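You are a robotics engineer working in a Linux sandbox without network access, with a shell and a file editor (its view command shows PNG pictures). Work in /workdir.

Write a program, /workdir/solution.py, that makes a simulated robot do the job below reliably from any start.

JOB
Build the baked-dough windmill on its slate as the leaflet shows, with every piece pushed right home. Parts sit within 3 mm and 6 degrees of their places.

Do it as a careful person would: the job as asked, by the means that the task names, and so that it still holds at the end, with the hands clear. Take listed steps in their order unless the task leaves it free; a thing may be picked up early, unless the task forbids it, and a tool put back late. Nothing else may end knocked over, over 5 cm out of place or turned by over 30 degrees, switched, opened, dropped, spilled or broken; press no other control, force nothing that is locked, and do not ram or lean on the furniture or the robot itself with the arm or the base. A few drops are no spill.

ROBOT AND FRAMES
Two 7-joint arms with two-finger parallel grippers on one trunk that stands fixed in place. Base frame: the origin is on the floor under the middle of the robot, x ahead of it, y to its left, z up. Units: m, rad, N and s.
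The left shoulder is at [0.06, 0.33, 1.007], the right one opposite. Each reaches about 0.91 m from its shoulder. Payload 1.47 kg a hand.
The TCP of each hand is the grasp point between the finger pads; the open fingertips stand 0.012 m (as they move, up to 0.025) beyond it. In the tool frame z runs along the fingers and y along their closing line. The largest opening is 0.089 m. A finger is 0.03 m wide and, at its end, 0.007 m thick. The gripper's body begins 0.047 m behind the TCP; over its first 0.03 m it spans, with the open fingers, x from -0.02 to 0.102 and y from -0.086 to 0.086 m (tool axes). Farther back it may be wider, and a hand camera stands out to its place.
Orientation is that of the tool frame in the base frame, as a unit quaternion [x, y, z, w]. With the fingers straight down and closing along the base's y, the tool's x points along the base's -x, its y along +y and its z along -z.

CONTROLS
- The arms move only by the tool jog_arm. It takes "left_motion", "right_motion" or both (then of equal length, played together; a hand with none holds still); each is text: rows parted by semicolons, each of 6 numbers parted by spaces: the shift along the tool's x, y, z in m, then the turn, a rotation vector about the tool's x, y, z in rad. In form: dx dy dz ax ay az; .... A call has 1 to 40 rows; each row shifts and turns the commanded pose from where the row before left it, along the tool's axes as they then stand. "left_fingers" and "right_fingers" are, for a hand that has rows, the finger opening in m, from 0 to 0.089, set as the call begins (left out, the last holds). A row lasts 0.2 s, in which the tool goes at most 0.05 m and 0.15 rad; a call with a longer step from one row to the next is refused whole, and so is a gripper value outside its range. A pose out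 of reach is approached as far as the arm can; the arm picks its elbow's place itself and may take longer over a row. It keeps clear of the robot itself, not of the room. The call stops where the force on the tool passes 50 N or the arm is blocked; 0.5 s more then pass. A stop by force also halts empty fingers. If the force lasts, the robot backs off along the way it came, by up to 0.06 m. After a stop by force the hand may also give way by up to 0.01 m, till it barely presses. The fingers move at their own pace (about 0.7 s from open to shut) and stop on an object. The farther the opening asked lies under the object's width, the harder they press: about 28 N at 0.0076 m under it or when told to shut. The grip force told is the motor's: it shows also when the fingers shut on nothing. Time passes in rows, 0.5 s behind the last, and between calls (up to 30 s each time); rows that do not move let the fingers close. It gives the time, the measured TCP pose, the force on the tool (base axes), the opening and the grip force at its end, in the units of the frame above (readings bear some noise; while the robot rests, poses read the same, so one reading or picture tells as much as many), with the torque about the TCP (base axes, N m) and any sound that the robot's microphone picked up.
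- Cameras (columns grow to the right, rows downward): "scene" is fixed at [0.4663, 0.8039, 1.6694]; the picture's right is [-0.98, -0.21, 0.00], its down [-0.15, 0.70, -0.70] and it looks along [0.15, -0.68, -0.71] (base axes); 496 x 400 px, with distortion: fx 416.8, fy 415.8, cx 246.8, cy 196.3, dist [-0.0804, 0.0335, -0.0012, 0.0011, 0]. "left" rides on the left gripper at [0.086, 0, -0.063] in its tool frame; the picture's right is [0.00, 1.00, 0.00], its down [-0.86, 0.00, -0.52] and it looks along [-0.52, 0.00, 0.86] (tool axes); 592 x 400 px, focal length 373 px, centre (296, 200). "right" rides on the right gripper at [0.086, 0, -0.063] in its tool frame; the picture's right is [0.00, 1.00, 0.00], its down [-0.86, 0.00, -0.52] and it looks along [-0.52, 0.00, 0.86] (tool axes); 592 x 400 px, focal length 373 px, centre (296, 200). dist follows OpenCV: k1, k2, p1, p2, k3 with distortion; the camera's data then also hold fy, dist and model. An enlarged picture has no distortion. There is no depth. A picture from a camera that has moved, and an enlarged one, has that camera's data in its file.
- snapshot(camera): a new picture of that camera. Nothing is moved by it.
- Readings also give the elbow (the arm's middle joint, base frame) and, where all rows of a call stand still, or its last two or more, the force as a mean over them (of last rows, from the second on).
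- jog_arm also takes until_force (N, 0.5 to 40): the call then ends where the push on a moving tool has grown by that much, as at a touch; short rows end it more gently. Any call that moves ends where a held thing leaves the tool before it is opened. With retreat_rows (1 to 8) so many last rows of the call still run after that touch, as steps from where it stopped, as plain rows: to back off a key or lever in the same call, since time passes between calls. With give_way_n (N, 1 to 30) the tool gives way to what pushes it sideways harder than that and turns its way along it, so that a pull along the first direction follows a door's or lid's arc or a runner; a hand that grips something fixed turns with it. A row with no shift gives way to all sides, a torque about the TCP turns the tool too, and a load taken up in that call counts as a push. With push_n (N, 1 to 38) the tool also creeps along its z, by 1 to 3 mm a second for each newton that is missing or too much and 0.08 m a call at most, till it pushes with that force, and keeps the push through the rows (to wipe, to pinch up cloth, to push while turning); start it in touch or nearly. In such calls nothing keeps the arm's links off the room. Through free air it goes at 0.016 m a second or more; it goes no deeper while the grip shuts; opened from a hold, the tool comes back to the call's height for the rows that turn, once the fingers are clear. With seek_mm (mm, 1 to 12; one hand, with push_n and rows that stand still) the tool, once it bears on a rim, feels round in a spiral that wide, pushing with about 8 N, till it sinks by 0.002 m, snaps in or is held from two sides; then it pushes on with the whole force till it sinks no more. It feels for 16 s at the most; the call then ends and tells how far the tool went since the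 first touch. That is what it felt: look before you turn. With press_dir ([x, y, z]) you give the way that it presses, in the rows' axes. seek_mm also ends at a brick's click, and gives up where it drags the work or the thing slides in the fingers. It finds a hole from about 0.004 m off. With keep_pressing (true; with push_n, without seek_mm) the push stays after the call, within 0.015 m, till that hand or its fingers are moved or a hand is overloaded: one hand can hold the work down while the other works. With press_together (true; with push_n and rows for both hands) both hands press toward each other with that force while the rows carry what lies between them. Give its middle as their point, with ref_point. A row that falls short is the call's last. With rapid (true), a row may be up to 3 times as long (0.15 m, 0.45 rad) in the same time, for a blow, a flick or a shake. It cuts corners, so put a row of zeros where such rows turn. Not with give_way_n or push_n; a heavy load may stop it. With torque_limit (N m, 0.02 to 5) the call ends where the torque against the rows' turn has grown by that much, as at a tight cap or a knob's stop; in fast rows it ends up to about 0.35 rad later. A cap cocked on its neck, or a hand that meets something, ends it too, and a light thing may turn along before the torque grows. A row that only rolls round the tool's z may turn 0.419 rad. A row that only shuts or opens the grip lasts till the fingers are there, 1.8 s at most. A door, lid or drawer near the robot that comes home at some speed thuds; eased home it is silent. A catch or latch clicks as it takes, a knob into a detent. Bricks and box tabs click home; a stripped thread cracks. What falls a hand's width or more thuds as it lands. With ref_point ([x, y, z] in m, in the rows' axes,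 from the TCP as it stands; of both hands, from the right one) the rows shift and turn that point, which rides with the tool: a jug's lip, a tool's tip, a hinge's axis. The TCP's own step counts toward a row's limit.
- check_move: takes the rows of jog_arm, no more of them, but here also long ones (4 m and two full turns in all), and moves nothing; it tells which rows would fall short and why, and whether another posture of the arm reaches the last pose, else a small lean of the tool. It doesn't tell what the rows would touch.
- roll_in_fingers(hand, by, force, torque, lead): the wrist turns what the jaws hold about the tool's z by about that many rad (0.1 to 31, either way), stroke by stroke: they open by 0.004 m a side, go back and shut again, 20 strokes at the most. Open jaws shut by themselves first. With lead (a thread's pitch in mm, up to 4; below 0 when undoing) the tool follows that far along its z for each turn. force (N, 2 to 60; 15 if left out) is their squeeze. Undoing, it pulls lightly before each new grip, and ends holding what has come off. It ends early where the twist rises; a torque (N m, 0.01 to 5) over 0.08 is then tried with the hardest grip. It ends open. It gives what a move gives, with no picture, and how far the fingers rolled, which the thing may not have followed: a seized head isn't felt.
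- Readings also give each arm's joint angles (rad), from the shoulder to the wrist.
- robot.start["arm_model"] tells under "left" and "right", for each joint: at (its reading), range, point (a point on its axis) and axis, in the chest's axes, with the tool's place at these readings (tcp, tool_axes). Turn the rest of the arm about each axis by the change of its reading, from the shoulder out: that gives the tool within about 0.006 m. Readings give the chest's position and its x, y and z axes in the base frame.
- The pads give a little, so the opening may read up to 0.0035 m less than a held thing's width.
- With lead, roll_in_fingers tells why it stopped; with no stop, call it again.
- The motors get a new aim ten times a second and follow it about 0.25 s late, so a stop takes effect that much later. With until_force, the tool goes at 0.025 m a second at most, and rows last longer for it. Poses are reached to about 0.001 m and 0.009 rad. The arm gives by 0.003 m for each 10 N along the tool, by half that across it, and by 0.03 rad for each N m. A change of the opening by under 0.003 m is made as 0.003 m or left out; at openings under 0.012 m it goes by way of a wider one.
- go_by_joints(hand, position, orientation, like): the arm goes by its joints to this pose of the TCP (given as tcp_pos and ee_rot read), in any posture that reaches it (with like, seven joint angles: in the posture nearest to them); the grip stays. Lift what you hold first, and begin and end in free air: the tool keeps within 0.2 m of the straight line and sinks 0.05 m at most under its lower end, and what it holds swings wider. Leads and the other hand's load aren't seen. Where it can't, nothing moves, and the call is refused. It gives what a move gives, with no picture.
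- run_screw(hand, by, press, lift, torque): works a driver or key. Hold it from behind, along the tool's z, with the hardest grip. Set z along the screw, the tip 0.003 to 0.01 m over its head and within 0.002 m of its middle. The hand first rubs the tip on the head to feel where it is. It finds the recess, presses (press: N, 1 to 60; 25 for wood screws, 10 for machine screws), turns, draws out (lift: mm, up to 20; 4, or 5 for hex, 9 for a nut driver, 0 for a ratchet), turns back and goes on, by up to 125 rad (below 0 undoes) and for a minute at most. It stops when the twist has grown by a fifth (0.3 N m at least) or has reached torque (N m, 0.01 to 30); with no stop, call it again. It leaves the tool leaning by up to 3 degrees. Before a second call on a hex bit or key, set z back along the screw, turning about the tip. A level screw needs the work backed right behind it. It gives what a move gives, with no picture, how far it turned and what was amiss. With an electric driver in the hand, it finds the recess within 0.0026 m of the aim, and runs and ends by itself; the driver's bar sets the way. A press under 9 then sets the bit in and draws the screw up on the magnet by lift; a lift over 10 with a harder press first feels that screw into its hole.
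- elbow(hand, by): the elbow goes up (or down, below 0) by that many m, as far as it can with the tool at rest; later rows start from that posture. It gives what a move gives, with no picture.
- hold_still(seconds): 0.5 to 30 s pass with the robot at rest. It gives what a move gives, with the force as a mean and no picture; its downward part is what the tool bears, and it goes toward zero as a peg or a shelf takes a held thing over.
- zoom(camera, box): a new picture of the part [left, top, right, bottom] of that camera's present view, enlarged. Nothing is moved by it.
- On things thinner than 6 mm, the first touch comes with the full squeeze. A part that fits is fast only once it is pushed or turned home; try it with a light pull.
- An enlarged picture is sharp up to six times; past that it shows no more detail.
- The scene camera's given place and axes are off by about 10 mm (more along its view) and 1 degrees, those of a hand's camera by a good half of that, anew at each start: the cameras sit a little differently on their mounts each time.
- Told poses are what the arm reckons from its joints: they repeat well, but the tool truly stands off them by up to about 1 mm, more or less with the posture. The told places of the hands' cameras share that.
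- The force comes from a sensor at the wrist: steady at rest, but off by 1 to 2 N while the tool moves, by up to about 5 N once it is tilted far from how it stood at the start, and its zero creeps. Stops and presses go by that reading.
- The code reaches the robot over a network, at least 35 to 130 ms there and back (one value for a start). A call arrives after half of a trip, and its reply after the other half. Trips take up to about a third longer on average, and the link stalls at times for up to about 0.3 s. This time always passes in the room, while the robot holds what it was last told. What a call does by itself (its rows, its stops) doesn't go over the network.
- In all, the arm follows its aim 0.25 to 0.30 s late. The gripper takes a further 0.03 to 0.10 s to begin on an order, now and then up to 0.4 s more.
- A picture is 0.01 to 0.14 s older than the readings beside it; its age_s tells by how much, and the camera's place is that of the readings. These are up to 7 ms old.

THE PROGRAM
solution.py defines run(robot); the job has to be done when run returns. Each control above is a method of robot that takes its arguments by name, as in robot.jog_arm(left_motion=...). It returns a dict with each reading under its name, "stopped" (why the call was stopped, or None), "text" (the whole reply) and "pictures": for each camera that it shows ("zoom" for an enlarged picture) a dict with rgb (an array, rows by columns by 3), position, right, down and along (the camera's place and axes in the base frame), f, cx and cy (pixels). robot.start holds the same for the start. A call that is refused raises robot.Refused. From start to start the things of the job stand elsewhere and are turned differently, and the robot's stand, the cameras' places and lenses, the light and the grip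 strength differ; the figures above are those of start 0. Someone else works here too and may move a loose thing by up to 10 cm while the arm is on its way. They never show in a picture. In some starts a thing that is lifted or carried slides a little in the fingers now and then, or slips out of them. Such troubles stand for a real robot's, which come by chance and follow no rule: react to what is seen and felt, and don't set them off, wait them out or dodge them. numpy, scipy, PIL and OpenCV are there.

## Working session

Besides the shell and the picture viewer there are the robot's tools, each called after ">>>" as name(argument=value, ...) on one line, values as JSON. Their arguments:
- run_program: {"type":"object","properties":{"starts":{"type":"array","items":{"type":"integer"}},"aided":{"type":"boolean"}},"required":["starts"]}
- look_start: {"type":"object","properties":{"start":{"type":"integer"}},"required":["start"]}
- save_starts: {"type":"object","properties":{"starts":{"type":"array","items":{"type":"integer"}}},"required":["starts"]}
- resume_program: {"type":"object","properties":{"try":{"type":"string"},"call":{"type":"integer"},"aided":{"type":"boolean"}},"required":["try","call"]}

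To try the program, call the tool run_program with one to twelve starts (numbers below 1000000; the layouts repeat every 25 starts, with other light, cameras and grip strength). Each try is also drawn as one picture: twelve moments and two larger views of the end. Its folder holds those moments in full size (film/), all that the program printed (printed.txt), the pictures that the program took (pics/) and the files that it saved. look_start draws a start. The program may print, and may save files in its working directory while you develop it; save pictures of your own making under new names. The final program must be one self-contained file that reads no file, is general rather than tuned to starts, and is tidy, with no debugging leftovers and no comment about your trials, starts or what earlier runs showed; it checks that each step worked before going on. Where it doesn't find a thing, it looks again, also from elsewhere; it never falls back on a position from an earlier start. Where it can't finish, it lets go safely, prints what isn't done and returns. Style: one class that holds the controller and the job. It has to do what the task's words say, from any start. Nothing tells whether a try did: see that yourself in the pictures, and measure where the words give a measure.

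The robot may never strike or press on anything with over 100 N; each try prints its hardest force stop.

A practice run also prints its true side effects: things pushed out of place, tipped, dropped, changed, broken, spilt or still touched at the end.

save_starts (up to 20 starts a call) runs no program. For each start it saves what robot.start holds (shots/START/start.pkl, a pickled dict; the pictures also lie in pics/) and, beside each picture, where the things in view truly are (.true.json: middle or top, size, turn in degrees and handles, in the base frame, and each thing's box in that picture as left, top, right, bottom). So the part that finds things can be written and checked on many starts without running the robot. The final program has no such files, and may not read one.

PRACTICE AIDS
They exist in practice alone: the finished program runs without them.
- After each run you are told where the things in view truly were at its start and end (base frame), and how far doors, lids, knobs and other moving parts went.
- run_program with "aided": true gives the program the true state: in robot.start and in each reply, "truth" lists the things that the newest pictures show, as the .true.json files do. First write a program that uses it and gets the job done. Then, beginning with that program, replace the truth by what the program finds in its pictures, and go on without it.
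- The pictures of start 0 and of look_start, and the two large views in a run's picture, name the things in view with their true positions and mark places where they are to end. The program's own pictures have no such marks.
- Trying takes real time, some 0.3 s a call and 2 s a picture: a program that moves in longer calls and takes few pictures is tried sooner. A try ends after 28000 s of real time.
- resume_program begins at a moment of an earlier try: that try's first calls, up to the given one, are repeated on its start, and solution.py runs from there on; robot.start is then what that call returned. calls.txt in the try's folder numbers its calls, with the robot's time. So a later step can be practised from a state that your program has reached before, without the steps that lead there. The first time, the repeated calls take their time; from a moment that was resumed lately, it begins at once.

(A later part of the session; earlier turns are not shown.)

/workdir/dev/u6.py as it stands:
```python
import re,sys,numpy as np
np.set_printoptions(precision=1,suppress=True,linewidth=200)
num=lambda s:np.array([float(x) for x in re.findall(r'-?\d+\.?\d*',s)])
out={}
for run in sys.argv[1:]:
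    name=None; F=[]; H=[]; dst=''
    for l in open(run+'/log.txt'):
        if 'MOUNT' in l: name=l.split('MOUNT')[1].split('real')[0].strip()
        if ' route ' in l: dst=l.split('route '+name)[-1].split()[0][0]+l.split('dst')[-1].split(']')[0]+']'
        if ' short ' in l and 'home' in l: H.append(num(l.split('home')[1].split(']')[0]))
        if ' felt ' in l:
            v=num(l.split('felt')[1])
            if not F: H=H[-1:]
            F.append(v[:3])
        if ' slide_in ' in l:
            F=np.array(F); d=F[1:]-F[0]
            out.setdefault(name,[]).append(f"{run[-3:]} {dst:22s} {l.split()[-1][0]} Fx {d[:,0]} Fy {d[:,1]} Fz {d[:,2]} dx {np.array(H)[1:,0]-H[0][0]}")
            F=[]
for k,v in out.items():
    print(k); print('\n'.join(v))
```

>>> run_program(starts=[139,141,143,144,145,146,147,148], aided=true)

```text
start 139: the program ran to its end; ended at 818 s after 324 calls; force stops 0; side effects: none; picture: runs/025_start139/film.png
truly, at the start (base frame, m): windmill base middle [0.76, 0.02, 0.763], turned -90.0 degrees; door wall middle [0.572, 0.365, 0.787], turned -90.0 degrees; two-window wall middle [0.624, 0.365, 0.787], turned -90.0 degrees; one-window wall middle [0.676, 0.365, 0.787], turned -90.0 degrees; picket fence middle [0.624, 0.255, 0.778], turned -90.0 degrees; little flour sack middle [0.575, 0.148, 0.773], turned -90.0 degrees; one-window wall middle [0.728, 0.365, 0.787], turned -90.0 degrees; picket fence middle [0.676, 0.255, 0.778], turned -90.0 degrees; little flour sack middle [0.552, 0.083, 0.773], turned 111.0 degrees; doorstep middle [0.501, 0.133, 0.75], turned 91.0 degrees; wheat sheaf middle [0.695, 0.185, 0.788], turned -173.0 degrees; gallery deck middle [0.7, -0.2, 0.765], turned -90.0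 degrees; large tower storey middle [0.72, -0.335, 0.772], turned -90.0 degrees; medium tower storey middle [0.576, -0.345, 0.772], turned -132.0 degrees; small tower storey middle [0.575, -0.252, 0.772], turned -90.0 degrees; dark windmill roof middle [0.575, -0.139, 0.776], turned 0.0 degrees
truly, at the end (base frame, m): windmill base middle [0.76, 0.02, 0.763], turned -90.0 degrees; door wall middle [0.665, -0.467, 0.744], turned -115.0 degrees; two-window wall middle [0.821, 0.02, 0.795], turned 90.0 degrees; one-window wall middle [0.676, 0.365, 0.787], turned -90.0 degrees; picket fence middle [0.624, 0.255, 0.778], turned -90.0 degrees; little flour sack middle [0.575, 0.148, 0.773], turned -90.0 degrees; one-window wall middle [0.728, 0.365, 0.787], turned -90.0 degrees; picket fence middle [0.676, 0.255, 0.778], turned -90.0 degrees; little flour sack middle [0.552, 0.083, 0.773], turned 111.0 degrees; doorstep middle [0.501, 0.133, 0.75], turned 91.0 degrees; wheat sheaf middle [0.695, 0.185, 0.788], turned -173.0 degrees; gallery deck middle [0.7, -0.2, 0.765], turned -90.0 degrees; large tower storey middle [0.72, -0.335, 0.772], turned -90.0 degrees; medium tower storey middle [0.576, -0.345, 0.772], turned -132.0 degrees; small tower storey middle [0.575, -0.252, 0.772], turned -90.0 degrees; dark windmill roof middle [0.575, -0.139, 0.776], turned 0.0 degrees
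Trying again: there is no way for the left hand.
Trying again: there is no way for the right hand.
Trying again: there is no way for the right hand.
Trying again: there is no way for the left hand.
Trying again: there is no way for the left hand.
Trying again: there is no way for the right hand.
Trying again: there is no way for the left hand.
Trying again: there is no way for the right hand.
Trying again: there is no way for the right hand.
Trying again: there is no way for the right hand.
Stopped: mounting the door wall did not work. Not mounted: door wall, one-window wall, one-window wall, flour sack, flour sack, doorstep, wheat sheaf, picket fence, picket fence, gallery deck, large storey, medium storey, small storey, roof, finial, axle, dark sail, light sail, hub cap.

start 141: the program ran to its end; ended at 1643 s after 683 calls; force stops 0; side effects: none; picture: runs/025_start141/film.png
truly, at the start (base frame, m): windmill base middle [0.66, -0.03, 0.763], turned -90.0 degrees; door wall middle [0.472, 0.315, 0.787], turned -90.0 degrees; two-window wall middle [0.524, 0.315, 0.787], turned -90.0 degrees; one-window wall middle [0.576, 0.315, 0.787], turned -90.0 degrees; picket fence middle [0.524, 0.205, 0.778], turned -90.0 degrees; little flour sack middle [0.521, 0.036, 0.773], turned -58.0 degrees; one-window wall middle [0.628, 0.315, 0.787], turned -90.0 degrees; picket fence middle [0.576, 0.205, 0.778], turned -90.0 degrees; little flour sack middle [0.436, -0.042, 0.773], turned -72.0 degrees; doorstep middle [0.418, 0.261, 0.75], turned -88.0 degrees; wheat sheaf middle [0.628, 0.178, 0.792], turned -90.0 degrees; gallery deck middle [0.6, -0.25, 0.765], turned -90.0 degrees; large tower storey middle [0.566, -0.392, 0.772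], turned -66.0 degrees; medium tower storey middle [0.44, -0.409, 0.772], turned -79.0 degrees; small tower storey middle [0.475, -0.302, 0.772], turned -90.0 degrees; dark windmill roof middle [0.475, -0.189, 0.776], turned 0.0 degrees
truly, at the end (base frame, m): windmill base middle [0.66, -0.03, 0.763], turned -90.0 degrees; door wall middle [0.649, -0.03, 0.795], turned 90.0 degrees; two-window wall middle [0.722, -0.029, 0.795], turned 90.0 degrees; one-window wall middle [0.686, -0.066, 0.795], turned -179.0 degrees; picket fence middle [0.59, -0.102, 0.786], turned -90.0 degrees; little flour sack middle [0.719, -0.12, 0.785], turned -41.0 degrees; picket fence middle [0.59, 0.042, 0.786], turned -90.0 degrees; little flour sack middle [0.659, -0.12, 0.785], turned -69.0 degrees; doorstep middle [0.633, -0.03, 0.776], turned -90.0 degrees; wheat sheaf middle [0.69, 0.06, 0.8], turned -151.0 degrees; gallery deck middle [0.686, -0.029, 0.831], turned -180.0 degrees; large tower storey middle [0.686, -0.029, 0.854], turned -180.0 degrees; medium tower storey middle [0.685, -0.029, 0.884], turned -180.0 degrees; small tower storey middle [0.686, -0.03, 0.914], turned 0.0 degrees; dark windmill roof middle [0.712, -0.03, 0.948], turned -90.0 degrees; finial middle [0.686, -0.03, 0.976], turned -167.0 degrees

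start 143: the program ran to its end; ended at 1872 s after 779 calls; force stops 0; side effects: none; picture: runs/025_start143/film.png
truly, at the start (base frame, m): windmill base middle [0.71, 0.07, 0.763], turned -90.0 degrees; door wall middle [0.522, 0.415, 0.787], turned -90.0 degrees; two-window wall middle [0.574, 0.415, 0.787], turned -90.0 degrees; one-window wall middle [0.626, 0.415, 0.787], turned -90.0 degrees; picket fence middle [0.574, 0.305, 0.778], turned -90.0 degrees; little flour sack middle [0.515, 0.092, 0.773], turned -124.0 degrees; one-window wall middle [0.678, 0.415, 0.787], turned -90.0 degrees; picket fence middle [0.626, 0.305, 0.778], turned -90.0 degrees; little flour sack middle [0.575, 0.174, 0.773], turned 137.0 degrees; doorstep middle [0.52, 0.528, 0.751], turned 177.0 degrees; wheat sheaf middle [0.678, 0.278, 0.792], turned -90.0 degrees; gallery deck middle [0.65, -0.15, 0.765], turned -90.0 degrees; large tower storey middle [0.644, -0.283, 0.772], turned 102.0 degrees; medium tower storey middle [0.487, -0.307, 0.772], turned 63.0 degrees; small tower storey middle [0.494, -0.184, 0.772], turned 1.0 degrees; dark windmill roof middle [0.525, -0.089, 0.776], turned 0.0 degrees
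truly, at the end (base frame, m): windmill base middle [0.71, 0.07, 0.763], turned -90.0 degrees; door wall middle [0.699, 0.069, 0.795], turned 90.0 degrees; two-window wall middle [0.771, 0.07, 0.795], turned -90.0 degrees; one-window wall middle [0.735, 0.034, 0.795], turned 0.0 degrees; picket fence middle [0.64, -0.002, 0.786], turned -89.0 degrees; little flour sack middle [0.708, -0.02, 0.785], turned -153.0 degrees; one-window wall middle [0.735, 0.106, 0.795], turned 179.0 degrees; picket fence middle [0.641, 0.142, 0.786], turned -90.0 degrees; little flour sack middle [0.768, -0.02, 0.785], turned 101.0 degrees; doorstep middle [0.683, 0.069, 0.776], turned -90.0 degrees; wheat sheaf middle [0.74, 0.16, 0.8], turned -123.0 degrees; gallery deck middle [0.736, 0.069, 0.831], turned -90.0 degrees; large tower storey middle [0.736, 0.069, 0.854], turned -1.0 degrees; medium tower storey middle [0.735, 0.068, 0.884], turned -91.0 degrees; small tower storey middle [0.735, 0.068, 0.914], turned 87.0 degrees; dark windmill roof middle [0.761, 0.067, 0.948], turned -93.0 degrees
Trying again: the doorstep is not between the fingers.

start 144: the program ran to its end; ended at 1873 s after 799 calls; force stops 0; side effects: none; picture: runs/025_start144/film.png
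truly, at the start (base frame, m): windmill base middle [0.71, 0.02, 0.763], turned -90.0 degrees; door wall middle [0.522, 0.365, 0.787], turned -90.0 degrees; two-window wall middle [0.574, 0.365, 0.787], turned -90.0 degrees; one-window wall middle [0.626, 0.365, 0.787], turned -90.0 degrees; picket fence middle [0.574, 0.255, 0.778], turned -90.0 degrees; little flour sack middle [0.513, 0.162, 0.773], turned 114.0 degrees; one-window wall middle [0.678, 0.365, 0.787], turned -90.0 degrees; picket fence middle [0.626, 0.255, 0.778], turned -90.0 degrees; little flour sack middle [0.579, 0.131, 0.773], turned 26.0 degrees; doorstep middle [0.484, 0.084, 0.763], turned 16.0 degrees; wheat sheaf middle [0.689, 0.186, 0.788], turned -166.0 degrees; gallery deck middle [0.65, -0.2, 0.765], turned -90.0 degrees; large tower storey middle [0.659, -0.355, 0.772], turned 48.0 degrees; medium tower storey middle [0.555, -0.345, 0.772], turned -90.0 degrees; small tower storey middle [0.525, -0.252, 0.772], turned -90.0 degrees; dark windmill roof middle [0.509, -0.14, 0.776], turned -40.0 degrees
truly, at the end (base frame, m): windmill base middle [0.71, 0.02, 0.763], turned -90.0 degrees; door wall middle [0.699, 0.02, 0.795], turned -90.0 degrees; two-window wall middle [0.771, 0.021, 0.795], turned 89.0 degrees; one-window wall middle [0.735, -0.016, 0.795], turned 0.0 degrees; picket fence middle [0.64, -0.052, 0.786], turned -90.0 degrees; little flour sack middle [0.708, -0.07, 0.785], turned 163.0 degrees; one-window wall middle [0.736, 0.057, 0.795], turned -180.0 degrees; picket fence middle [0.64, 0.092, 0.786], turned -90.0 degrees; little flour sack middle [0.768, -0.07, 0.785], turned 0.0 degrees; doorstep middle [0.683, 0.02, 0.776], turned -90.0 degrees; wheat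 sheaf middle [0.74, 0.11, 0.8], turned -169.0 degrees; gallery deck middle [0.736, 0.02, 0.831], turned 180.0 degrees; large tower storey middle [0.735, 0.02, 0.854], turned 0.0 degrees; medium tower storey middle [0.735, 0.02, 0.884], turned 90.0 degrees; small tower storey middle [0.735, 0.021, 0.914], turned -180.0 degrees; dark windmill roof middle [0.76, 0.021, 0.948], turned -90.0 degrees
Trying again: the hub cap is not between the fingers.
Trying again: the hub cap does not sit right.

start 145: the program ran to its end; ended at 546 s after 256 calls; force stops 0; side effects: none; picture: runs/025_start145/film.png
truly, at the start (base frame, m): windmill base middle [0.61, 0.12, 0.763], turned -90.0 degrees; door wall middle [0.422, 0.465, 0.787], turned -90.0 degrees; two-window wall middle [0.474, 0.465, 0.787], turned -90.0 degrees; one-window wall middle [0.526, 0.465, 0.787], turned -90.0 degrees; picket fence middle [0.474, 0.355, 0.778], turned -90.0 degrees; little flour sack middle [0.458, 0.098, 0.773], turned -79.0 degrees; one-window wall middle [0.578, 0.465, 0.787], turned -90.0 degrees; picket fence middle [0.526, 0.355, 0.778], turned -90.0 degrees; little flour sack middle [0.45, 0.259, 0.773], turned -112.0 degrees; doorstep middle [0.359, 0.228, 0.757], turned 161.0 degrees; wheat sheaf middle [0.578, 0.328, 0.792], turned -90.0 degrees; gallery deck middle [0.567, -0.118, 0.765], turned 87.0 degrees; large tower storey middle [0.57, -0.235, 0.772], turned -90.0 degrees; medium tower storey middle [0.455, -0.245, 0.772], turned -90.0 degrees; small tower storey middle [0.413, -0.164, 0.772], turned -72.0 degrees; dark windmill roof middle [0.425, -0.039, 0.776], turned 0.0 degrees
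truly, at the end (base frame, m): windmill base middle [0.61, 0.12, 0.763], turned -90.0 degrees; door wall middle [0.422, 0.465, 0.787], turned -90.0 degrees; two-window wall middle [0.474, 0.465, 0.787], turned -90.0 degrees; one-window wall middle [0.526, 0.465, 0.787], turned -90.0 degrees; picket fence middle [0.474, 0.355, 0.778], turned -90.0 degrees; little flour sack middle [0.65, -0.349, 0.761], turned -174.0 degrees; one-window wall middle [0.578, 0.465, 0.787], turned -90.0 degrees; picket fence middle [0.526, 0.355, 0.778], turned -90.0 degrees; little flour sack middle [0.45, 0.259, 0.773], turned -112.0 degrees; doorstep middle [0.359, 0.228, 0.757], turned 161.0 degrees; wheat sheaf middle [0.578, 0.328, 0.792], turned -90.0 degrees; gallery deck middle [0.567, -0.118, 0.765], turned 87.0 degrees; large tower storey middle [0.57, -0.235, 0.772], turned -90.0 degrees; medium tower storey middle [0.455, -0.245, 0.772], turned -90.0 degrees; small tower storey middle [0.413, -0.164, 0.772], turned -72.0 degrees; dark windmill roof middle [0.425, -0.039, 0.776], turned 0.0 degrees
Stopped: turning the base did not work. Not mounted: two-window wall, door wall, one-window wall, one-window wall, flour sack, flour sack, doorstep, wheat sheaf, picket fence, picket fence, gallery deck, large storey, medium storey, small storey, roof, finial, axle, dark sail, light sail, hub cap.

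start 146: the program ran to its end; ended at 1364 s after 515 calls; force stops 0; side effects: none; picture: runs/025_start146/film.png
truly, at the start (base frame, m): windmill base middle [0.56, -0.08, 0.763], turned -90.0 degrees; door wall middle [0.372, 0.265, 0.787], turned -90.0 degrees; two-window wall middle [0.424, 0.265, 0.787], turned -90.0 degrees; one-window wall middle [0.476, 0.265, 0.787], turned -90.0 degrees; picket fence middle [0.424, 0.155, 0.778], turned -90.0 degrees; little flour sack middle [0.363, 0.009, 0.773], turned -139.0 degrees; one-window wall middle [0.528, 0.265, 0.787], turned -90.0 degrees; picket fence middle [0.476, 0.155, 0.778], turned -90.0 degrees; little flour sack middle [0.347, -0.105, 0.773], turned -97.0 degrees; doorstep middle [0.32, 0.222, 0.758], turned 154.0 degrees; wheat sheaf middle [0.338, 0.106, 0.788], turned 120.0 degrees; gallery deck middle [0.5, -0.3, 0.765], turned -90.0 degrees; large tower storey middle [0.496, -0.462, 0.772], turned -112.0 degrees; medium tower storey middle [0.405, -0.445, 0.772], turned -90.0 degrees; small tower storey middle [0.375, -0.352, 0.772], turned -90.0 degrees; dark windmill roof middle [0.375, -0.239, 0.776], turned 0.0 degrees
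truly, at the end (base frame, m): windmill base middle [0.56, -0.08, 0.763], turned -90.0 degrees; door wall middle [0.549, -0.08, 0.795], turned 90.0 degrees; two-window wall middle [0.622, -0.08, 0.795], turned 90.0 degrees; one-window wall middle [0.586, -0.116, 0.795], turned -1.0 degrees; picket fence middle [0.49, -0.151, 0.786], turned -90.0 degrees; little flour sack middle [0.559, -0.17, 0.785], turned -141.0 degrees; one-window wall middle [0.586, -0.043, 0.795], turned 0.0 degrees; picket fence middle [0.49, -0.008, 0.786], turned -90.0 degrees; little flour sack middle [0.619, -0.169, 0.785], turned -82.0 degrees; doorstep middle [0.533, -0.079, 0.776], turned -90.0 degrees; wheat sheaf middle [0.591, 0.011, 0.8], turned 91.0 degrees; gallery deck middle [0.586, -0.079, 0.831], turned -90.0 degrees; large tower storey middle [0.586, -0.079, 0.854], turned -90.0 degrees; medium tower storey middle [0.586, -0.079, 0.884], turned 0.0 degrees; small tower storey middle [0.585, -0.079, 0.914], turned 0.0 degrees; dark windmill roof middle [0.611, -0.079, 0.948], turned -90.0 degrees
Trying again: the finial slipped out.
Trying again: the finial offers no hold that takes it to its seat.
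Trying again: the finial offers no hold that takes it to its seat.
Trying again: the finial offers no hold that takes it to its seat.
Trying again: the finial offers no hold that takes it to its seat.
Trying again: the finial offers no hold that takes it to its seat.
Trying again: the finial offers no hold that takes it to its seat.
Trying again: the finial offers no hold that takes it to its seat.
Trying again: the finial offers no hold that takes it to its seat.
Trying again: the finial offers no hold that takes it to its seat.
Stopped: mounting the finial did not work. Not mounted: finial, axle, dark sail, light sail, hub cap.

start 147: the program ran to its end; ended at 1904 s after 775 calls; force stops 0; side effects: none; picture: runs/025_start147/film.png
truly, at the start (base frame, m): windmill base middle [0.56, 0.02, 0.763], turned -90.0 degrees; door wall middle [0.372, 0.365, 0.787], turned -90.0 degrees; two-window wall middle [0.424, 0.365, 0.787], turned -90.0 degrees; one-window wall middle [0.476, 0.365, 0.787], turned -90.0 degrees; picket fence middle [0.424, 0.255, 0.778], turned -90.0 degrees; little flour sack middle [0.425, 0.064, 0.773], turned 158.0 degrees; one-window wall middle [0.528, 0.365, 0.787], turned -90.0 degrees; picket fence middle [0.476, 0.255, 0.778], turned -90.0 degrees; little flour sack middle [0.426, 0.15, 0.773], turned -34.0 degrees; doorstep middle [0.3, 0.296, 0.758], turned 10.0 degrees; wheat sheaf middle [0.528, 0.228, 0.792], turned -90.0 degrees; gallery deck middle [0.5, -0.2, 0.765], turned -90.0 degrees; large tower storey middle [0.508, -0.328, 0.772], turned 64.0 degrees; medium tower storey middle [0.388, -0.327, 0.772], turned 135.0 degrees; small tower storey middle [0.37, -0.217, 0.772], turned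 -89.0 degrees; dark windmill roof middle [0.353, -0.13, 0.776], turned -109.0 degrees
truly, at the end (base frame, m): windmill base middle [0.56, 0.02, 0.763], turned -90.0 degrees; door wall middle [0.55, 0.02, 0.795], turned 90.0 degrees; two-window wall middle [0.622, 0.02, 0.795], turned 90.0 degrees; one-window wall middle [0.586, -0.016, 0.795], turned -180.0 degrees; picket fence middle [0.49, -0.052, 0.786], turned -90.0 degrees; little flour sack middle [0.618, -0.07, 0.785], turned 172.0 degrees; picket fence middle [0.491, 0.093, 0.786], turned -90.0 degrees; little flour sack middle [0.559, -0.069, 0.785], turned -38.0 degrees; doorstep middle [0.533, 0.021, 0.776], turned -90.0 degrees; wheat sheaf middle [0.59, 0.111, 0.8], turned -64.0 degrees; gallery deck middle [0.586, 0.021, 0.831], turned -90.0 degrees; large tower storey middle [0.586, 0.021, 0.854], turned 90.0 degrees; medium tower storey middle [0.586, 0.021, 0.884], turned 90.0 degrees; small tower storey middle [0.586, 0.021, 0.914], turned 0.0 degrees; dark windmill roof middle [0.611, 0.021, 0.948], turned -90.0 degrees; finial middle [0.585, 0.02, 0.976], turned -107.0 degrees
Trying again: the wheat sheaf is not between the fingers.
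Trying again: the wheat sheaf is not between the fingers.
Trying again: the wheat sheaf is not between the fingers.
Trying again: the wheat sheaf is not between the fingers.
Trying again: the wheat sheaf is not between the fingers.

start 148: the program ran to its end; ended at 1997 s after 805 calls; force stops 0; side effects: none; picture: runs/025_start148/film.png
truly, at the start (base frame, m): windmill base middle [0.685, 0.047, 0.763], turned -91.0 degrees; door wall middle [0.472, 0.365, 0.787], turned -90.0 degrees; two-window wall middle [0.524, 0.365, 0.787], turned -90.0 degrees; one-window wall middle [0.576, 0.365, 0.787], turned -90.0 degrees; picket fence middle [0.524, 0.255, 0.778], turned -90.0 degrees; little flour sack middle [0.458, 0.167, 0.773], turned -10.0 degrees; one-window wall middle [0.628, 0.365, 0.787], turned -90.0 degrees; picket fence middle [0.576, 0.255, 0.778], turned -90.0 degrees; little flour sack middle [0.464, -0.027, 0.773], turned -164.0 degrees; doorstep middle [0.411, 0.28, 0.758], turned 144.0 degrees; wheat sheaf middle [0.466, 0.108, 0.788], turned 24.0 degrees; gallery deck middle [0.614, -0.216, 0.765], turned 171.0 degrees; large tower storey middle [0.601, -0.344, 0.772], turned -70.0 degrees; medium tower storey middle [0.505, -0.345, 0.772], turned -90.0 degrees; small tower storey middle [0.481, -0.259, 0.772], turned 81.0 degrees; dark windmill roof middle [0.475, -0.139, 0.776], turned 0.0 degrees
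truly, at the end (base frame, m): windmill base middle [0.685, 0.047, 0.763], turned -91.0 degrees; door wall middle [0.674, 0.047, 0.795], turned 88.0 degrees; two-window wall middle [0.746, 0.046, 0.795], turned -90.0 degrees; one-window wall middle [0.709, 0.01, 0.795], turned 0.0 degrees; picket fence middle [0.614, -0.024, 0.786], turned -91.0 degrees; little flour sack middle [0.682, -0.042, 0.785], turned -48.0 degrees; picket fence middle [0.616, 0.12, 0.786], turned -91.0 degrees; little flour sack middle [0.742, -0.044, 0.785], turned 131.0 degrees; doorstep middle [0.658, 0.047, 0.776], turned -91.0 degrees; wheat sheaf middle [0.716, 0.137, 0.8], turned 30.0 degrees; gallery deck middle [0.71, 0.048, 0.831], turned 89.0 degrees; large tower storey middle [0.71, 0.047, 0.854], turned 179.0 degrees; medium tower storey middle [0.71, 0.047, 0.884], turned 89.0 degrees; small tower storey middle [0.71, 0.047, 0.914], turned 88.0 degrees; dark windmill roof middle [0.736, 0.045, 0.948], turned -93.0 degrees; finial middle [0.71, 0.046, 0.976], turned 11.0 degrees
Trying again: the one-window wall does not go in.
Trying again: the large storey slipped out.
Trying again: the small storey slipped out.
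```

```bash
cd /workdir
for s in 141 143 144 147 148; do echo == $s; grep -E 'GAUGE|PLUMB hold|!! |MOUNT (fin|axle|dark|light|hub)' runs/025_start$s/log.txt | grep -v -E 'sheaf|storey|wall|doorstep' | sed -E 's/ gal .* (sma|roo)/ \1/; s/ +/ /g; s/real.*//; s/\[[0-9.]+s\]//' | cut -c1-170 | awk '/MOUNT/{printf "%s: ",$5; next} {print}'; done
```

```text
== 141
 401 965s GAUGE [1.1 1.8] roo 1.1,1.8/2,2 
 410 994s PLUMB hold right 56 0.5 [0.26, 0.0, -0.97] o 0.0541 F 5.7 [0.0, -1.5, 0.9]
 418 1019s GAUGE [0.2 0.8] roo 0.2,0.8/0,1 
finial:  444 1091s GAUGE [0.5 0.7] roo 0.3,0.7/0,1 fin 0.7,0.7 
axle:  496 1199s GAUGE [2. 0.7] roo 1.9,0.6/2,1 fin 2.4,0.9 axl 1.9,0.6 
 504 1226s PLUMB hold right 56 0.5 [0.26, 0.0, -0.97] o 0.0541 F 5.8 [-0.1, -0.3, 0.7]
 512 1252s GAUGE [ 0.8 -0. ] roo 0.7,-0.1/1,-0 fin 1.3,0.0 axl 0.7,-0.1 
dark:  561 1357s GAUGE [1.1 0.2] roo 1.1,0.1/1,-0 fin 1.6,0.4 axl 1.1,0.1 dar 1.1,0.4 
 571 1388s PLUMB hold right 56 0.5 [0.26, 0.0, -0.97] o 0.0541 F 5.8 [0.1, -0.6, 0.7]
 579 1413s GAUGE [0.4 0. ] roo 0.3,-0.1/0,-0 fin 0.8,0.1 axl 0.3,-0.1 dar 0.3,0.1 
light:  628 1524s GAUGE [0.6 0.1] roo 0.5,-0.4/1,-0 fin 1.1,0.0 axl 0.5,0.3 dar 0.5,0.4 lig 0.5,-0.0 
hub:  680 1627s GAUGE [0.8 0. ] roo 0.7,-0.3/1,-0 fin 1.4,-0.0 axl 0.7,0.2 dar 0.7,0.3 lig 0.7,-0.1 hub 0.7,0.2 
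== 143
 462 1077s GAUGE [0.9 1.6] roo 0.9,1.6/0,2 
 470 1102s PLUMB hold left 56 0.5 [0.26, -0.0, -0.97] o 0.054 F 5.8 [0.5, -0.3, 0.8]
 477 1123s GAUGE [-0. 0.5] roo -0.0,0.5/0,1 
finial:  504 1199s GAUGE [-0.2 0.2] roo -0.0,0.5/0,0 fin -0.4,-0.0 
axle:  556 1308s GAUGE [1. 0.7] roo 1.1,0.4/1,1 fin 1.1,0.5 axl 1.1,1.2 
 564 1335s PLUMB hold left 56 0.5 [0.26, -0.0, -0.97] o 0.054 F 5.2 [0.1, -0.6, 0.1]
 571 1356s GAUGE [0.3 0.6] roo 0.4,0.3/0,0 fin 0.4,0.3 axl 0.4,1.0 
dark:  620 1460s GAUGE [0.3 0.5] roo 0.5,0.5/0,0 fin 0.4,0.5 axl 0.5,0.9 dar 0.5,0.2 
light:  669 1564s GAUGE [0.8 0.7] roo 0.9,0.2/0,0 fin 0.9,0.2 axl 0.9,1.0 dar 0.9,0.9 lig 0.9,1.3 
 677 1592s PLUMB hold left 12 8.9 [0.5, -0.0, -0.87] o 0.0123 F 11.1 [0.7, -0.3, -0.3]
 684 1612s GAUGE [0.1 0.9] roo 0.2,0.4/0,0 fin 0.2,0.4 axl 0.2,1.5 dar 0.2,0.9 lig 0.2,1.3 
hub:  734 1721s GAUGE [0.8 1.1] roo 1.1,0.4/0,0 fin 1.0,0.5 axl 1.1,1.3 dar 1.1,1.0 lig 1.1,1.5 hub 1.1,1.7 
 741 1745s PLUMB hold left 12 8.9 [0.5, -0.0, -0.87] o 0.0116 F 9.9 [1.0, -1.6, 1.2]
 748 1765s GAUGE [0.2 2.4] roo 0.1,-0.6/-1,0 fin 0.2,0.5 axl 0.1,2.6 dar 0.1,3.8 lig 0.1,3.8 hub 0.1,4.6 
 755 1790s PLUMB hold left 12 8.9 [0.5, -0.0, -0.87] o 0.0116 F 10.1 [0.8, -0.5, -0.3]
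 762 1811s GAUGE [0. 1.4] roo 0.1,-2.0/-1,-2 fin 0.1,-1.0 axl 0.1,1.4 dar 0.1,5.0 lig 0.1,2.2 hub 0.1,3.1 
 769 1836s PLUMB hold left 12 8.9 [0.5, -0.0, -0.87] o 0.0127 F 13.0 [1.0, -0.3, -0.3]
 776 1857s GAUGE [0.4 0.7] roo 0.3,-3.1/0,-3 fin 0.5,-1.9 axl 0.3,0.9 dar 0.3,4.1 lig 0.3,1.6 hub 0.3,2.5 
== 144
 420 992s GAUGE [ 0.2 -1.7] roo 0.2,-1.7/0,-2 
 427 1014s PLUMB hold left 56 0.8 [0.5, 0.0, -0.87] o 0.054 F 5.3 [-0.1, 0.8, 0.0]
 434 1034s GAUGE [ 0.6 -0.4] roo 0.6,-0.4/1,-0 
finial:  462 1099s GAUGE [-0. -0.5] roo 0.1,-0.5/0,-0 fin -0.1,-0.4 
axle:  510 1195s GAUGE [ 1.4 -1.5] roo 1.4,-1.5/2,-1 fin 1.3,-1.3 axl 1.4,-1.7 
 517 1219s PLUMB hold left 56 0.8 [0.5, 0.0, -0.87] o 0.054 F 6.1 [0.1, 0.2, -0.3]
 524 1239s GAUGE [0.2 0.3] roo 0.2,0.1/0,1 fin 0.2,0.5 axl 0.2,0.1 
dark:  573 1339s GAUGE [0.5 0.3] roo 0.5,0.2/1,-0 fin 0.5,0.6 axl 0.5,0.3 dar 0.5,0.1 
light:  625 1453s GAUGE [0.8 0.6] roo 0.8,0.1/1,-0 fin 0.7,0.7 axl 0.8,0.7 dar 0.8,0.6 lig 0.8,0.8 
 632 1477s PLUMB hold left 12 9.6 [0.5, 0.0, -0.87] o 0.011 F 11.4 [0.2, 0.5, -1.0]
 639 1497s GAUGE [ 0.4 -0.5] roo 0.4,-0.3/0,-0 fin 0.3,-0.4 axl 0.4,-0.8 dar 0.4,0.3 lig 0.4,-1.3 
hub:  648 1530s !! close_on the hub cap is not between the fingers
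 648 1530s !! pick the hub cap is not between the fingers
 725 1711s !! verify the hub cap does not sit right
 725 1711s !! insert the hub cap does not sit right
 782 1812s GAUGE [ 1. -1.3] roo 1.1,-0.5/1,-0 fin 1.1,-0.6 axl 1.1,-1.5 dar 1.1,-0.6 lig 1.1,-2.2 hub 1.1,-2.6 
 789 1837s PLUMB hold left 12 9.6 [0.5, 0.0, -0.87] o 0.0118 F 10.3 [0.0, -0.1, -0.9]
 796 1858s GAUGE [-0.2 0.3] roo -0.0,0.3/-1,1 fin 0.0,0.5 axl -0.0,0.4 dar -0.0,0.3 lig -0.0,0.2 hub -0.0,0.1 
== 147
 489 1250s GAUGE [ 1.2 -0.3] roo 1.2,-0.3/1,0 
 497 1276s PLUMB hold left 56 0.3 [-0.0, 0.0, -1.0] o 0.0537 F 6.9 [1.0, -0.2, 0.5]
 505 1299s GAUGE [0.5 0.1] roo 0.5,0.1/1,1 
finial:  534 1376s GAUGE [0.1 0.3] roo 0.3,0.2/0,0 fin -0.1,0.3 
axle:  585 1473s GAUGE [1.1 0.5] roo 1.2,0.5/1,1 fin 0.9,0.3 axl 1.2,0.6 
 593 1499s PLUMB hold left 56 0.3 [-0.0, 0.0, -1.0] o 0.0537 F 7.9 [0.8, 0.1, 0.3]
 601 1522s GAUGE [-0.1 -0. ] roo 0.1,-0.2/0,0 fin -0.1,-0.2 axl 0.1,0.2 
dark:  656 1629s GAUGE [-0. -0.] roo 0.2,-0.1/0,0 fin -0.0,-0.1 axl 0.2,-0.0 dar 0.2,0.1 
light:  706 1740s GAUGE [ 0.6 -0.3] roo 0.8,-0.0/1,0 fin 0.5,-0.2 axl 0.8,-0.3 dar 0.8,-0.2 lig 0.8,-0.6 
hub:  756 1839s GAUGE [ 0.9 -0.7] roo 1.1,-0.3/1,0 fin 0.8,-0.5 axl 1.1,-0.9 dar 1.1,-0.6 lig 1.1,-0.9 hub 1.1,-0.8 
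 764 1865s PLUMB hold left 56 0.4 [-0.0, 0.0, -1.0] o 0.0537 F 7.8 [1.7, 0.0, 1.1]
 772 1888s GAUGE [ 0.5 -0.3] roo 0.6,0.1/0,1 fin 0.5,-0.2 axl 0.6,-0.5 dar 0.6,-0.3 lig 0.6,-0.6 hub 0.6,-0.5 
== 148
 506 1255s GAUGE [-0.5 0.2] roo -0.5,0.2/-1,1 
finial:  533 1332s GAUGE [-0.3 -0. ] roo -0.4,0.1/-1,1 fin -0.2,-0.1 
axle:  582 1439s GAUGE [ 0.9 -0.2] roo 0.9,0.1/1,1 fin 1.1,-0.3 axl 0.9,-0.3 
dark:  631 1542s GAUGE [ 1. -0.2] roo 1.2,-0.0/1,1 fin 1.3,-0.4 axl 1.2,-0.2 dar 1.2,-0.2 
 640 1572s PLUMB hold left 56 0.5 [0.26, -0.0, -0.97] o 0.054 F 5.8 [0.3, 0.0, -0.1]
 647 1593s GAUGE [0.6 0.8] roo 0.7,0.9/0,2 fin 0.9,0.6 axl 0.7,0.6 dar 0.7,1.0 
 654 1616s PLUMB hold left 56 0.5 [0.26, -0.0, -0.97] o 0.054 F 5.9 [0.2, 0.2, -0.3]
 661 1637s GAUGE [0.1 0.3] roo 0.1,0.5/0,1 fin 0.4,0.1 axl 0.1,0.1 dar 0.1,0.4 
light:  707 1741s GAUGE [0.4 0.5] roo 0.4,0.5/0,1 fin 0.7,0.2 axl 0.4,0.6 dar 0.4,0.8 lig 0.4,0.5 
hub:  759 1845s GAUGE [1.2 0.4] roo 1.3,0.4/1,1 fin 1.7,0.1 axl 1.3,0.5 dar 1.3,0.7 lig 1.3,0.4 hub 1.3,0.5 
 767 1871s PLUMB hold left 12 9.0 [0.5, -0.01, -0.87] o 0.0115 F 8.1 [0.3, -0.1, -0.4]
 774 1891s GAUGE [0.2 0.9] roo 0.3,0.4/-1,1 fin 0.7,0.3 axl 0.3,1.0 dar 0.3,1.3 lig 0.3,1.1 hub 0.3,1.3 
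 781 1916s PLUMB hold left 12 9.0 [0.5, -0.01, -0.87] o 0.0115 F 8.0 [0.7, -0.3, -0.5]
 788 1936s GAUGE [0.1 1.1] roo 0.2,0.0/-1,1 fin 0.6,0.1 axl 0.2,0.9 dar 0.2,1.7 lig 0.2,1.6 hub 0.2,2.2 
 795 1961s PLUMB hold left 12 9.0 [0.5, -0.01, -0.87] o 0.0115 F 8.2 [0.6, -0.2, -0.5]
 802 1982s GAUGE [0.2 0.8] roo 0.2,-1.2/0,-1 fin 0.6,-0.6 axl 0.2,1.1 dar 0.3,1.7 lig 0.3,1.6 hub 0.3,2.3 
```

```bash
cd /workdir; python dev/u6.py runs/025_start14{1,3,4,7,8} | sed 's/\. /.0 /g; s/  */ /g' | head -14; echo; grep -v -E 'hunt|reg[0-9]|free' runs/025_start139/log.txt | sed -n '/MOUNT door/,$p' | cut -c1-170 | sed 's/  */ /g' | head -40; echo; grep -v hunt runs/025_start145/log.txt | cut -c1-150 | head -24
```

```text
axle
141 r [-0.0, 1.0, 0.0] T Fx [-0.2 -0.2 -0.2 -0.3 -0.5 -0.2] Fy [ 0.3 -0.1 0.0 0.3 0.2 0.1] Fz [-0.3 -0.4 0.2 -0.5 -0.6 0.1] dx [0.3 0.1 0.8 1.1]
143 r [0.0, 1.0, 0.0] T Fx [ 0.2 -0.4 -0.2 -0.2 -0.3 -0.1] Fy [-0.2 0.1 0.1 0.3 -0.1 0.0 ] Fz [-0.2 -0.5 0.1 -0.1 -0.2 -0.2] dx [0.3 0.2 0.8]
144 l [0.0, -1.0, -0.0] T Fx [ 0.5 -0.2 0.1 0.0 0.1 -0.3] Fy [-0.3 0.1 -0.1 -0.3 0.3 -0.2] Fz [ 0.2 0.3 -0.2 0.2 0.2 0.1] dx [0.2 0.2 0.9]
147 l [-0.0, -1.0, -0.0] T Fx [ 0.2 0.0 -0.2 -0.1 -0.2 0.0 ] Fy [0.0 0.1 0.1 0.4 0.2 0.1] Fz [-0.2 0.1 0.2 0.0 0.1 0.1] dx [0.3 0.5 0.8]
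148 l [0.24, -0.97, -0.0] T Fx [ 0.0 0.0 0.1 0.1 0.0 -0.1] Fy [ 0.0 0.0 0.1 -0.1 0.0 0.1] Fz [ 0.1 0.1 -0.3 0.1 0.1 -0.1] dx [ 0.0 -0.1 -0.2]
dark sail
141 l [1.0, 0.0, -0.0] T Fx [0.0 0.2 0.1 0.2 0.0 0.3] Fy [-0.1 0.2 0.0 0.0 0.0 -0.1] Fz [-0.1 0.0 0.0 0.0 0.0 0.0 ] dx [0.5 0.5 0.6]
143 l [0.97, 0.25, -0.07] T Fx [-0.2 0.0 0.0 0.0 -0.2 -0.2] Fy [-0.2 -0.1 0.0 -0.1 -0.2 -0.1] Fz [ 0.1 0.0 -0.1 -0.1 0.1 0.2] dx [0.2 0.2 0.4]
144 l [0.97, 0.25, 0.07] T Fx [ 0.1 -0.2 0.1 0.0 0.1 -0.3] Fy [-0.1 0.0 0.0 0.0 0.1 0.1] Fz [0.4 0.3 0.5 0.9 0.4 0.8] dx [0.2 0.4 0.2]
147 l [0.97, 0.26, -0.0] T Fx [-0.5 -0.3 -0.4 0.0 0.0 0.0 ] Fy [ 0.1 0.0 0.0 0.1 -0.1 0.1] Fz [ 0.1 0.1 0.2 0.1 0.4 -0.2] dx [0.0 0.1 0.0 ]
148 l [1.0, -0.02, -0.0] T Fx [-0.1 -0.1 0.0 -0.1 0.1 0.0 ] Fy [-0.2 0.1 -0.1 0.0 0.1 0.1] Fz [ 0.1 0.1 -0.1 -0.1 0.4 0.3] dx [0.3 0.5 0.0 ]
light sail
141 r [0.87, -0.35, -0.35] T Fx [-0.2 -0.2 -0.1 -0.1 -0.2] Fy [-0.2 -0.2 -0.1 -0.1 -0.1] Fz [-0.3 -0.4 -0.2 -0.3 -0.5] dx [0.3 0.4 0.1]

 86 217s ==== MOUNT door wall real 391
 86 217s route door wall left final 2.37 w 80 z src [0.25, 0.0, -0.97] dst [0.26, 0.0, -0.97] [0.5s]
 89 228s spot door wall 0.67 moved [0.6 0.5] err [-0.3 -0.5 0.2] y90.2/-90 t0.1/0 [0.0s]
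 94 238s picked None o 0.0775 F 4.0 [0.2s]
 96 244s !! travel there is no way for the left hand
 96 244s !! insert there is no way for the left hand
 96 244s put_away door wall
 98 258s watch ['left', 'right'] [ 0.3 0.9 -0.3] [0.4s]
 100 258s short [-0.9 2. 29.9] [-0.7 -0.1 0.4] [6. 5.6] home [689.7 93.1 772.9] [0.4s]
 103 261s short [-0.1 -0.1 15. ] [-0.1 0.1 0.1] [5.6 5.5] home [689.9 93. 772.8] [0.1s]
 105 265s let go door wall [0.8, -0.3, 3.7] None [690.7 91.8 794.7]
 111 268s VERIFIED door wall err [ 0.2 -0.5 0.4] y-89.9/-90 t0.0/0 local [-71.6 -69.7 21.4]
 111 268s route door wall right final 2.45 w 80 z src [0.5, 0.0, -0.87] dst [0.5, 0.0, -0.87] [0.6s]
 114 284s spot door wall 0.86 moved [0.3 1.1] err [-0.1 -0.5 0.3] y-90.0/-90 t1.1/0 [0.0s]
 119 294s picked None o 0.0775 F 3.6 [0.2s]
 121 304s !! travel there is no way for the right hand
 121 304s !! insert there is no way for the right hand
 121 304s put_away door wall
 123 320s watch ['right', 'left'] [ 0.4 -0.9 -0.3] [0.4s]
 125 320s short [ 1.1 -0.3 23.4] [-0.3 -0.1 -0. ] [5.7 6.2] home [688.8 93.4 773. ] [0.4s]
 127 325s let go door wall [-0.6, -1.6, 3.5] None [690.4 93.8 794.9]
 133 329s VERIFIED door wall err [-0. -0.1 0.4] y-89.9/-90 t0.0/0 local [-72.1 -69.9 21.4]
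 133 329s route door wall right final 2.57 w 80 z src [0.5, 0.0, -0.87] dst [0.5, 0.0, -0.87] [0.5s]
 136 346s spot door wall 0.67 moved [0.3 0.3] err [ 0.2 -0.3 0.3] y-89.8/-90 t0.3/0 [0.0s]
 141 355s picked None o 0.0775 F 4.4 [0.2s]
 144 369s !! travel there is no way for the right hand
 144 369s !! insert there is no way for the right hand
 144 369s put_away door wall
 147 387s watch ['right', 'left'] [-0.3 -0.8 -0.4] [0.4s]
 149 387s short [ 1.9 2.3 27.2] [-1.3 0.3 0. ] [5.7 6.6] home [690.1 93.5 773. ] [0.4s]
 152 390s short [-0.6 0.1 15.2] [-0.4 -0. -0.1] [5.7 6.6] home [690.2 93.4 772.8] [0.1s]
 154 394s let go door wall [0.4, -0.2, 2.9] None [689.8 94.2 794.7]
 160 397s VERIFIED door wall err [-0.4 -1. 0.4] y-89.9/-90 t0.0/0 local [-72.2 -70.2 21.4]
 160 397s route door wall left final 2.87 w 80 z src [0.5, 0.0, -0.87] dst [0.5, 0.0, -0.87] [0.6s]
 164 414s spot door wall 0.83 moved [1.1 0.1] err [ 0.6 -0.4 0.3] y-89.8/-90 t0.1/0 [0.0s]
 169 424s picked None o 0.0775 F 4.3 [0.2s]
 171 433s !! travel there is no way for the left hand
 171 433s !! insert there is no way for the left hand
 171 433s put_away door wall
 173 446s watch ['left', 'right'] [ 0.1 1. -0.3] [0.4s]

   4    14s  base [0.6 0.1 0.8] err [-1.  22.7  0. ] y89.6/-90 t0.0/0 [0.6s]
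  10    29s  calibrated left [ 2.  -3.3  3.5] [ -4.5 -14.1  -7. ] [0.  0.  0.6] err [0.2 0.6 0. ] y89.9/-90 t0.0/0 [0.9s]
  27    72s  calibrated right [-5.8 -5.  -6. ] [-2.9 -2.2 -6.3] [0.4 0.1 0.9] err [0.2 0.6 0. ] y89.9/-90 t0.0/0 [0.9s]
  43   116s  tell_apart swapped False err [ 0.1 -0.2  0.3] y90.1/-90 t0.2/0
  43   116s  aside flour sack right 0.24 [ 649.7 -347.9  761.4] [1.0s]
  46   128s    spot flour sack 0.58 moved [0.6 0.5] err [-0.4 -0.5  0.3] y-24.6/-79 t0.4/0 [0.0s]
  48   133s    free  [457.7  98.2 784.9] F [-0.2, 0.0, -0.2] M [0.0, -0.02, 0.0]
  51   138s  picked None o 0.0288 F 4.6 [0.2s]
  54   147s   STOP  [ 649.8 -348.3  772.9] F [-0.2, -0.4, 0.5] M [0.01, 0.0, -0.01]
  54   147s   let go flour sack [-0.2, -0.4, 0.5] by force [ 649.9 -347.9  761.2]
  56   151s  aside axle left 0.52 [619.7 612.1 748.8] [0.2s]
  59   161s    spot axle 0.75 moved [0.3 0.6]  [0.0s]
  61   166s    free  [412.4  51.9 782.9] F [-0.8, -0.2, -0.2] M [0.03, -0.12, 0.0]
  64   170s  picked None o 0.0173 F 6.6 [0.2s]
  67   181s   STOP  [619.4 611.8 773.2] F [0.2, -0.1, 0.3] M [0.03, 0.0, -0.01]
  67   181s   let go axle [0.2, -0.1, 0.3] by force [620.1 612.1 751.1]
  69   185s  aside hub cap right 2.44 [489.7 -57.9 756.8] [12.1s]
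  73   211s    spot hub cap 0.67 moved [0.4 0.3]  [0.0s]
  75   216s    free  [473.8 189.5 779.3] F [0.3, -0.1, -0.2] M [0.01, 0.04, 0.0]
  78   220s  picked None o 0.0264 F 4.0 [0.2s]
  81   228s   STOP  [490.  -58.2 779.2] F [0.3, 0.1, -0.4] M [-0.01, 0.04, 0.01]
  81   228s   let go hub cap [0.3, 0.1, -0.4] by force [490.1 -58.4 756.7]
  83   231s  SWIVEL [574.7 122.1]
  86   243s   spot base 0.34 moved [0.5 0.1] err [ 0.2  0.1 -0. ] y89.9/-90 t0.1/0 [0.0s]
```

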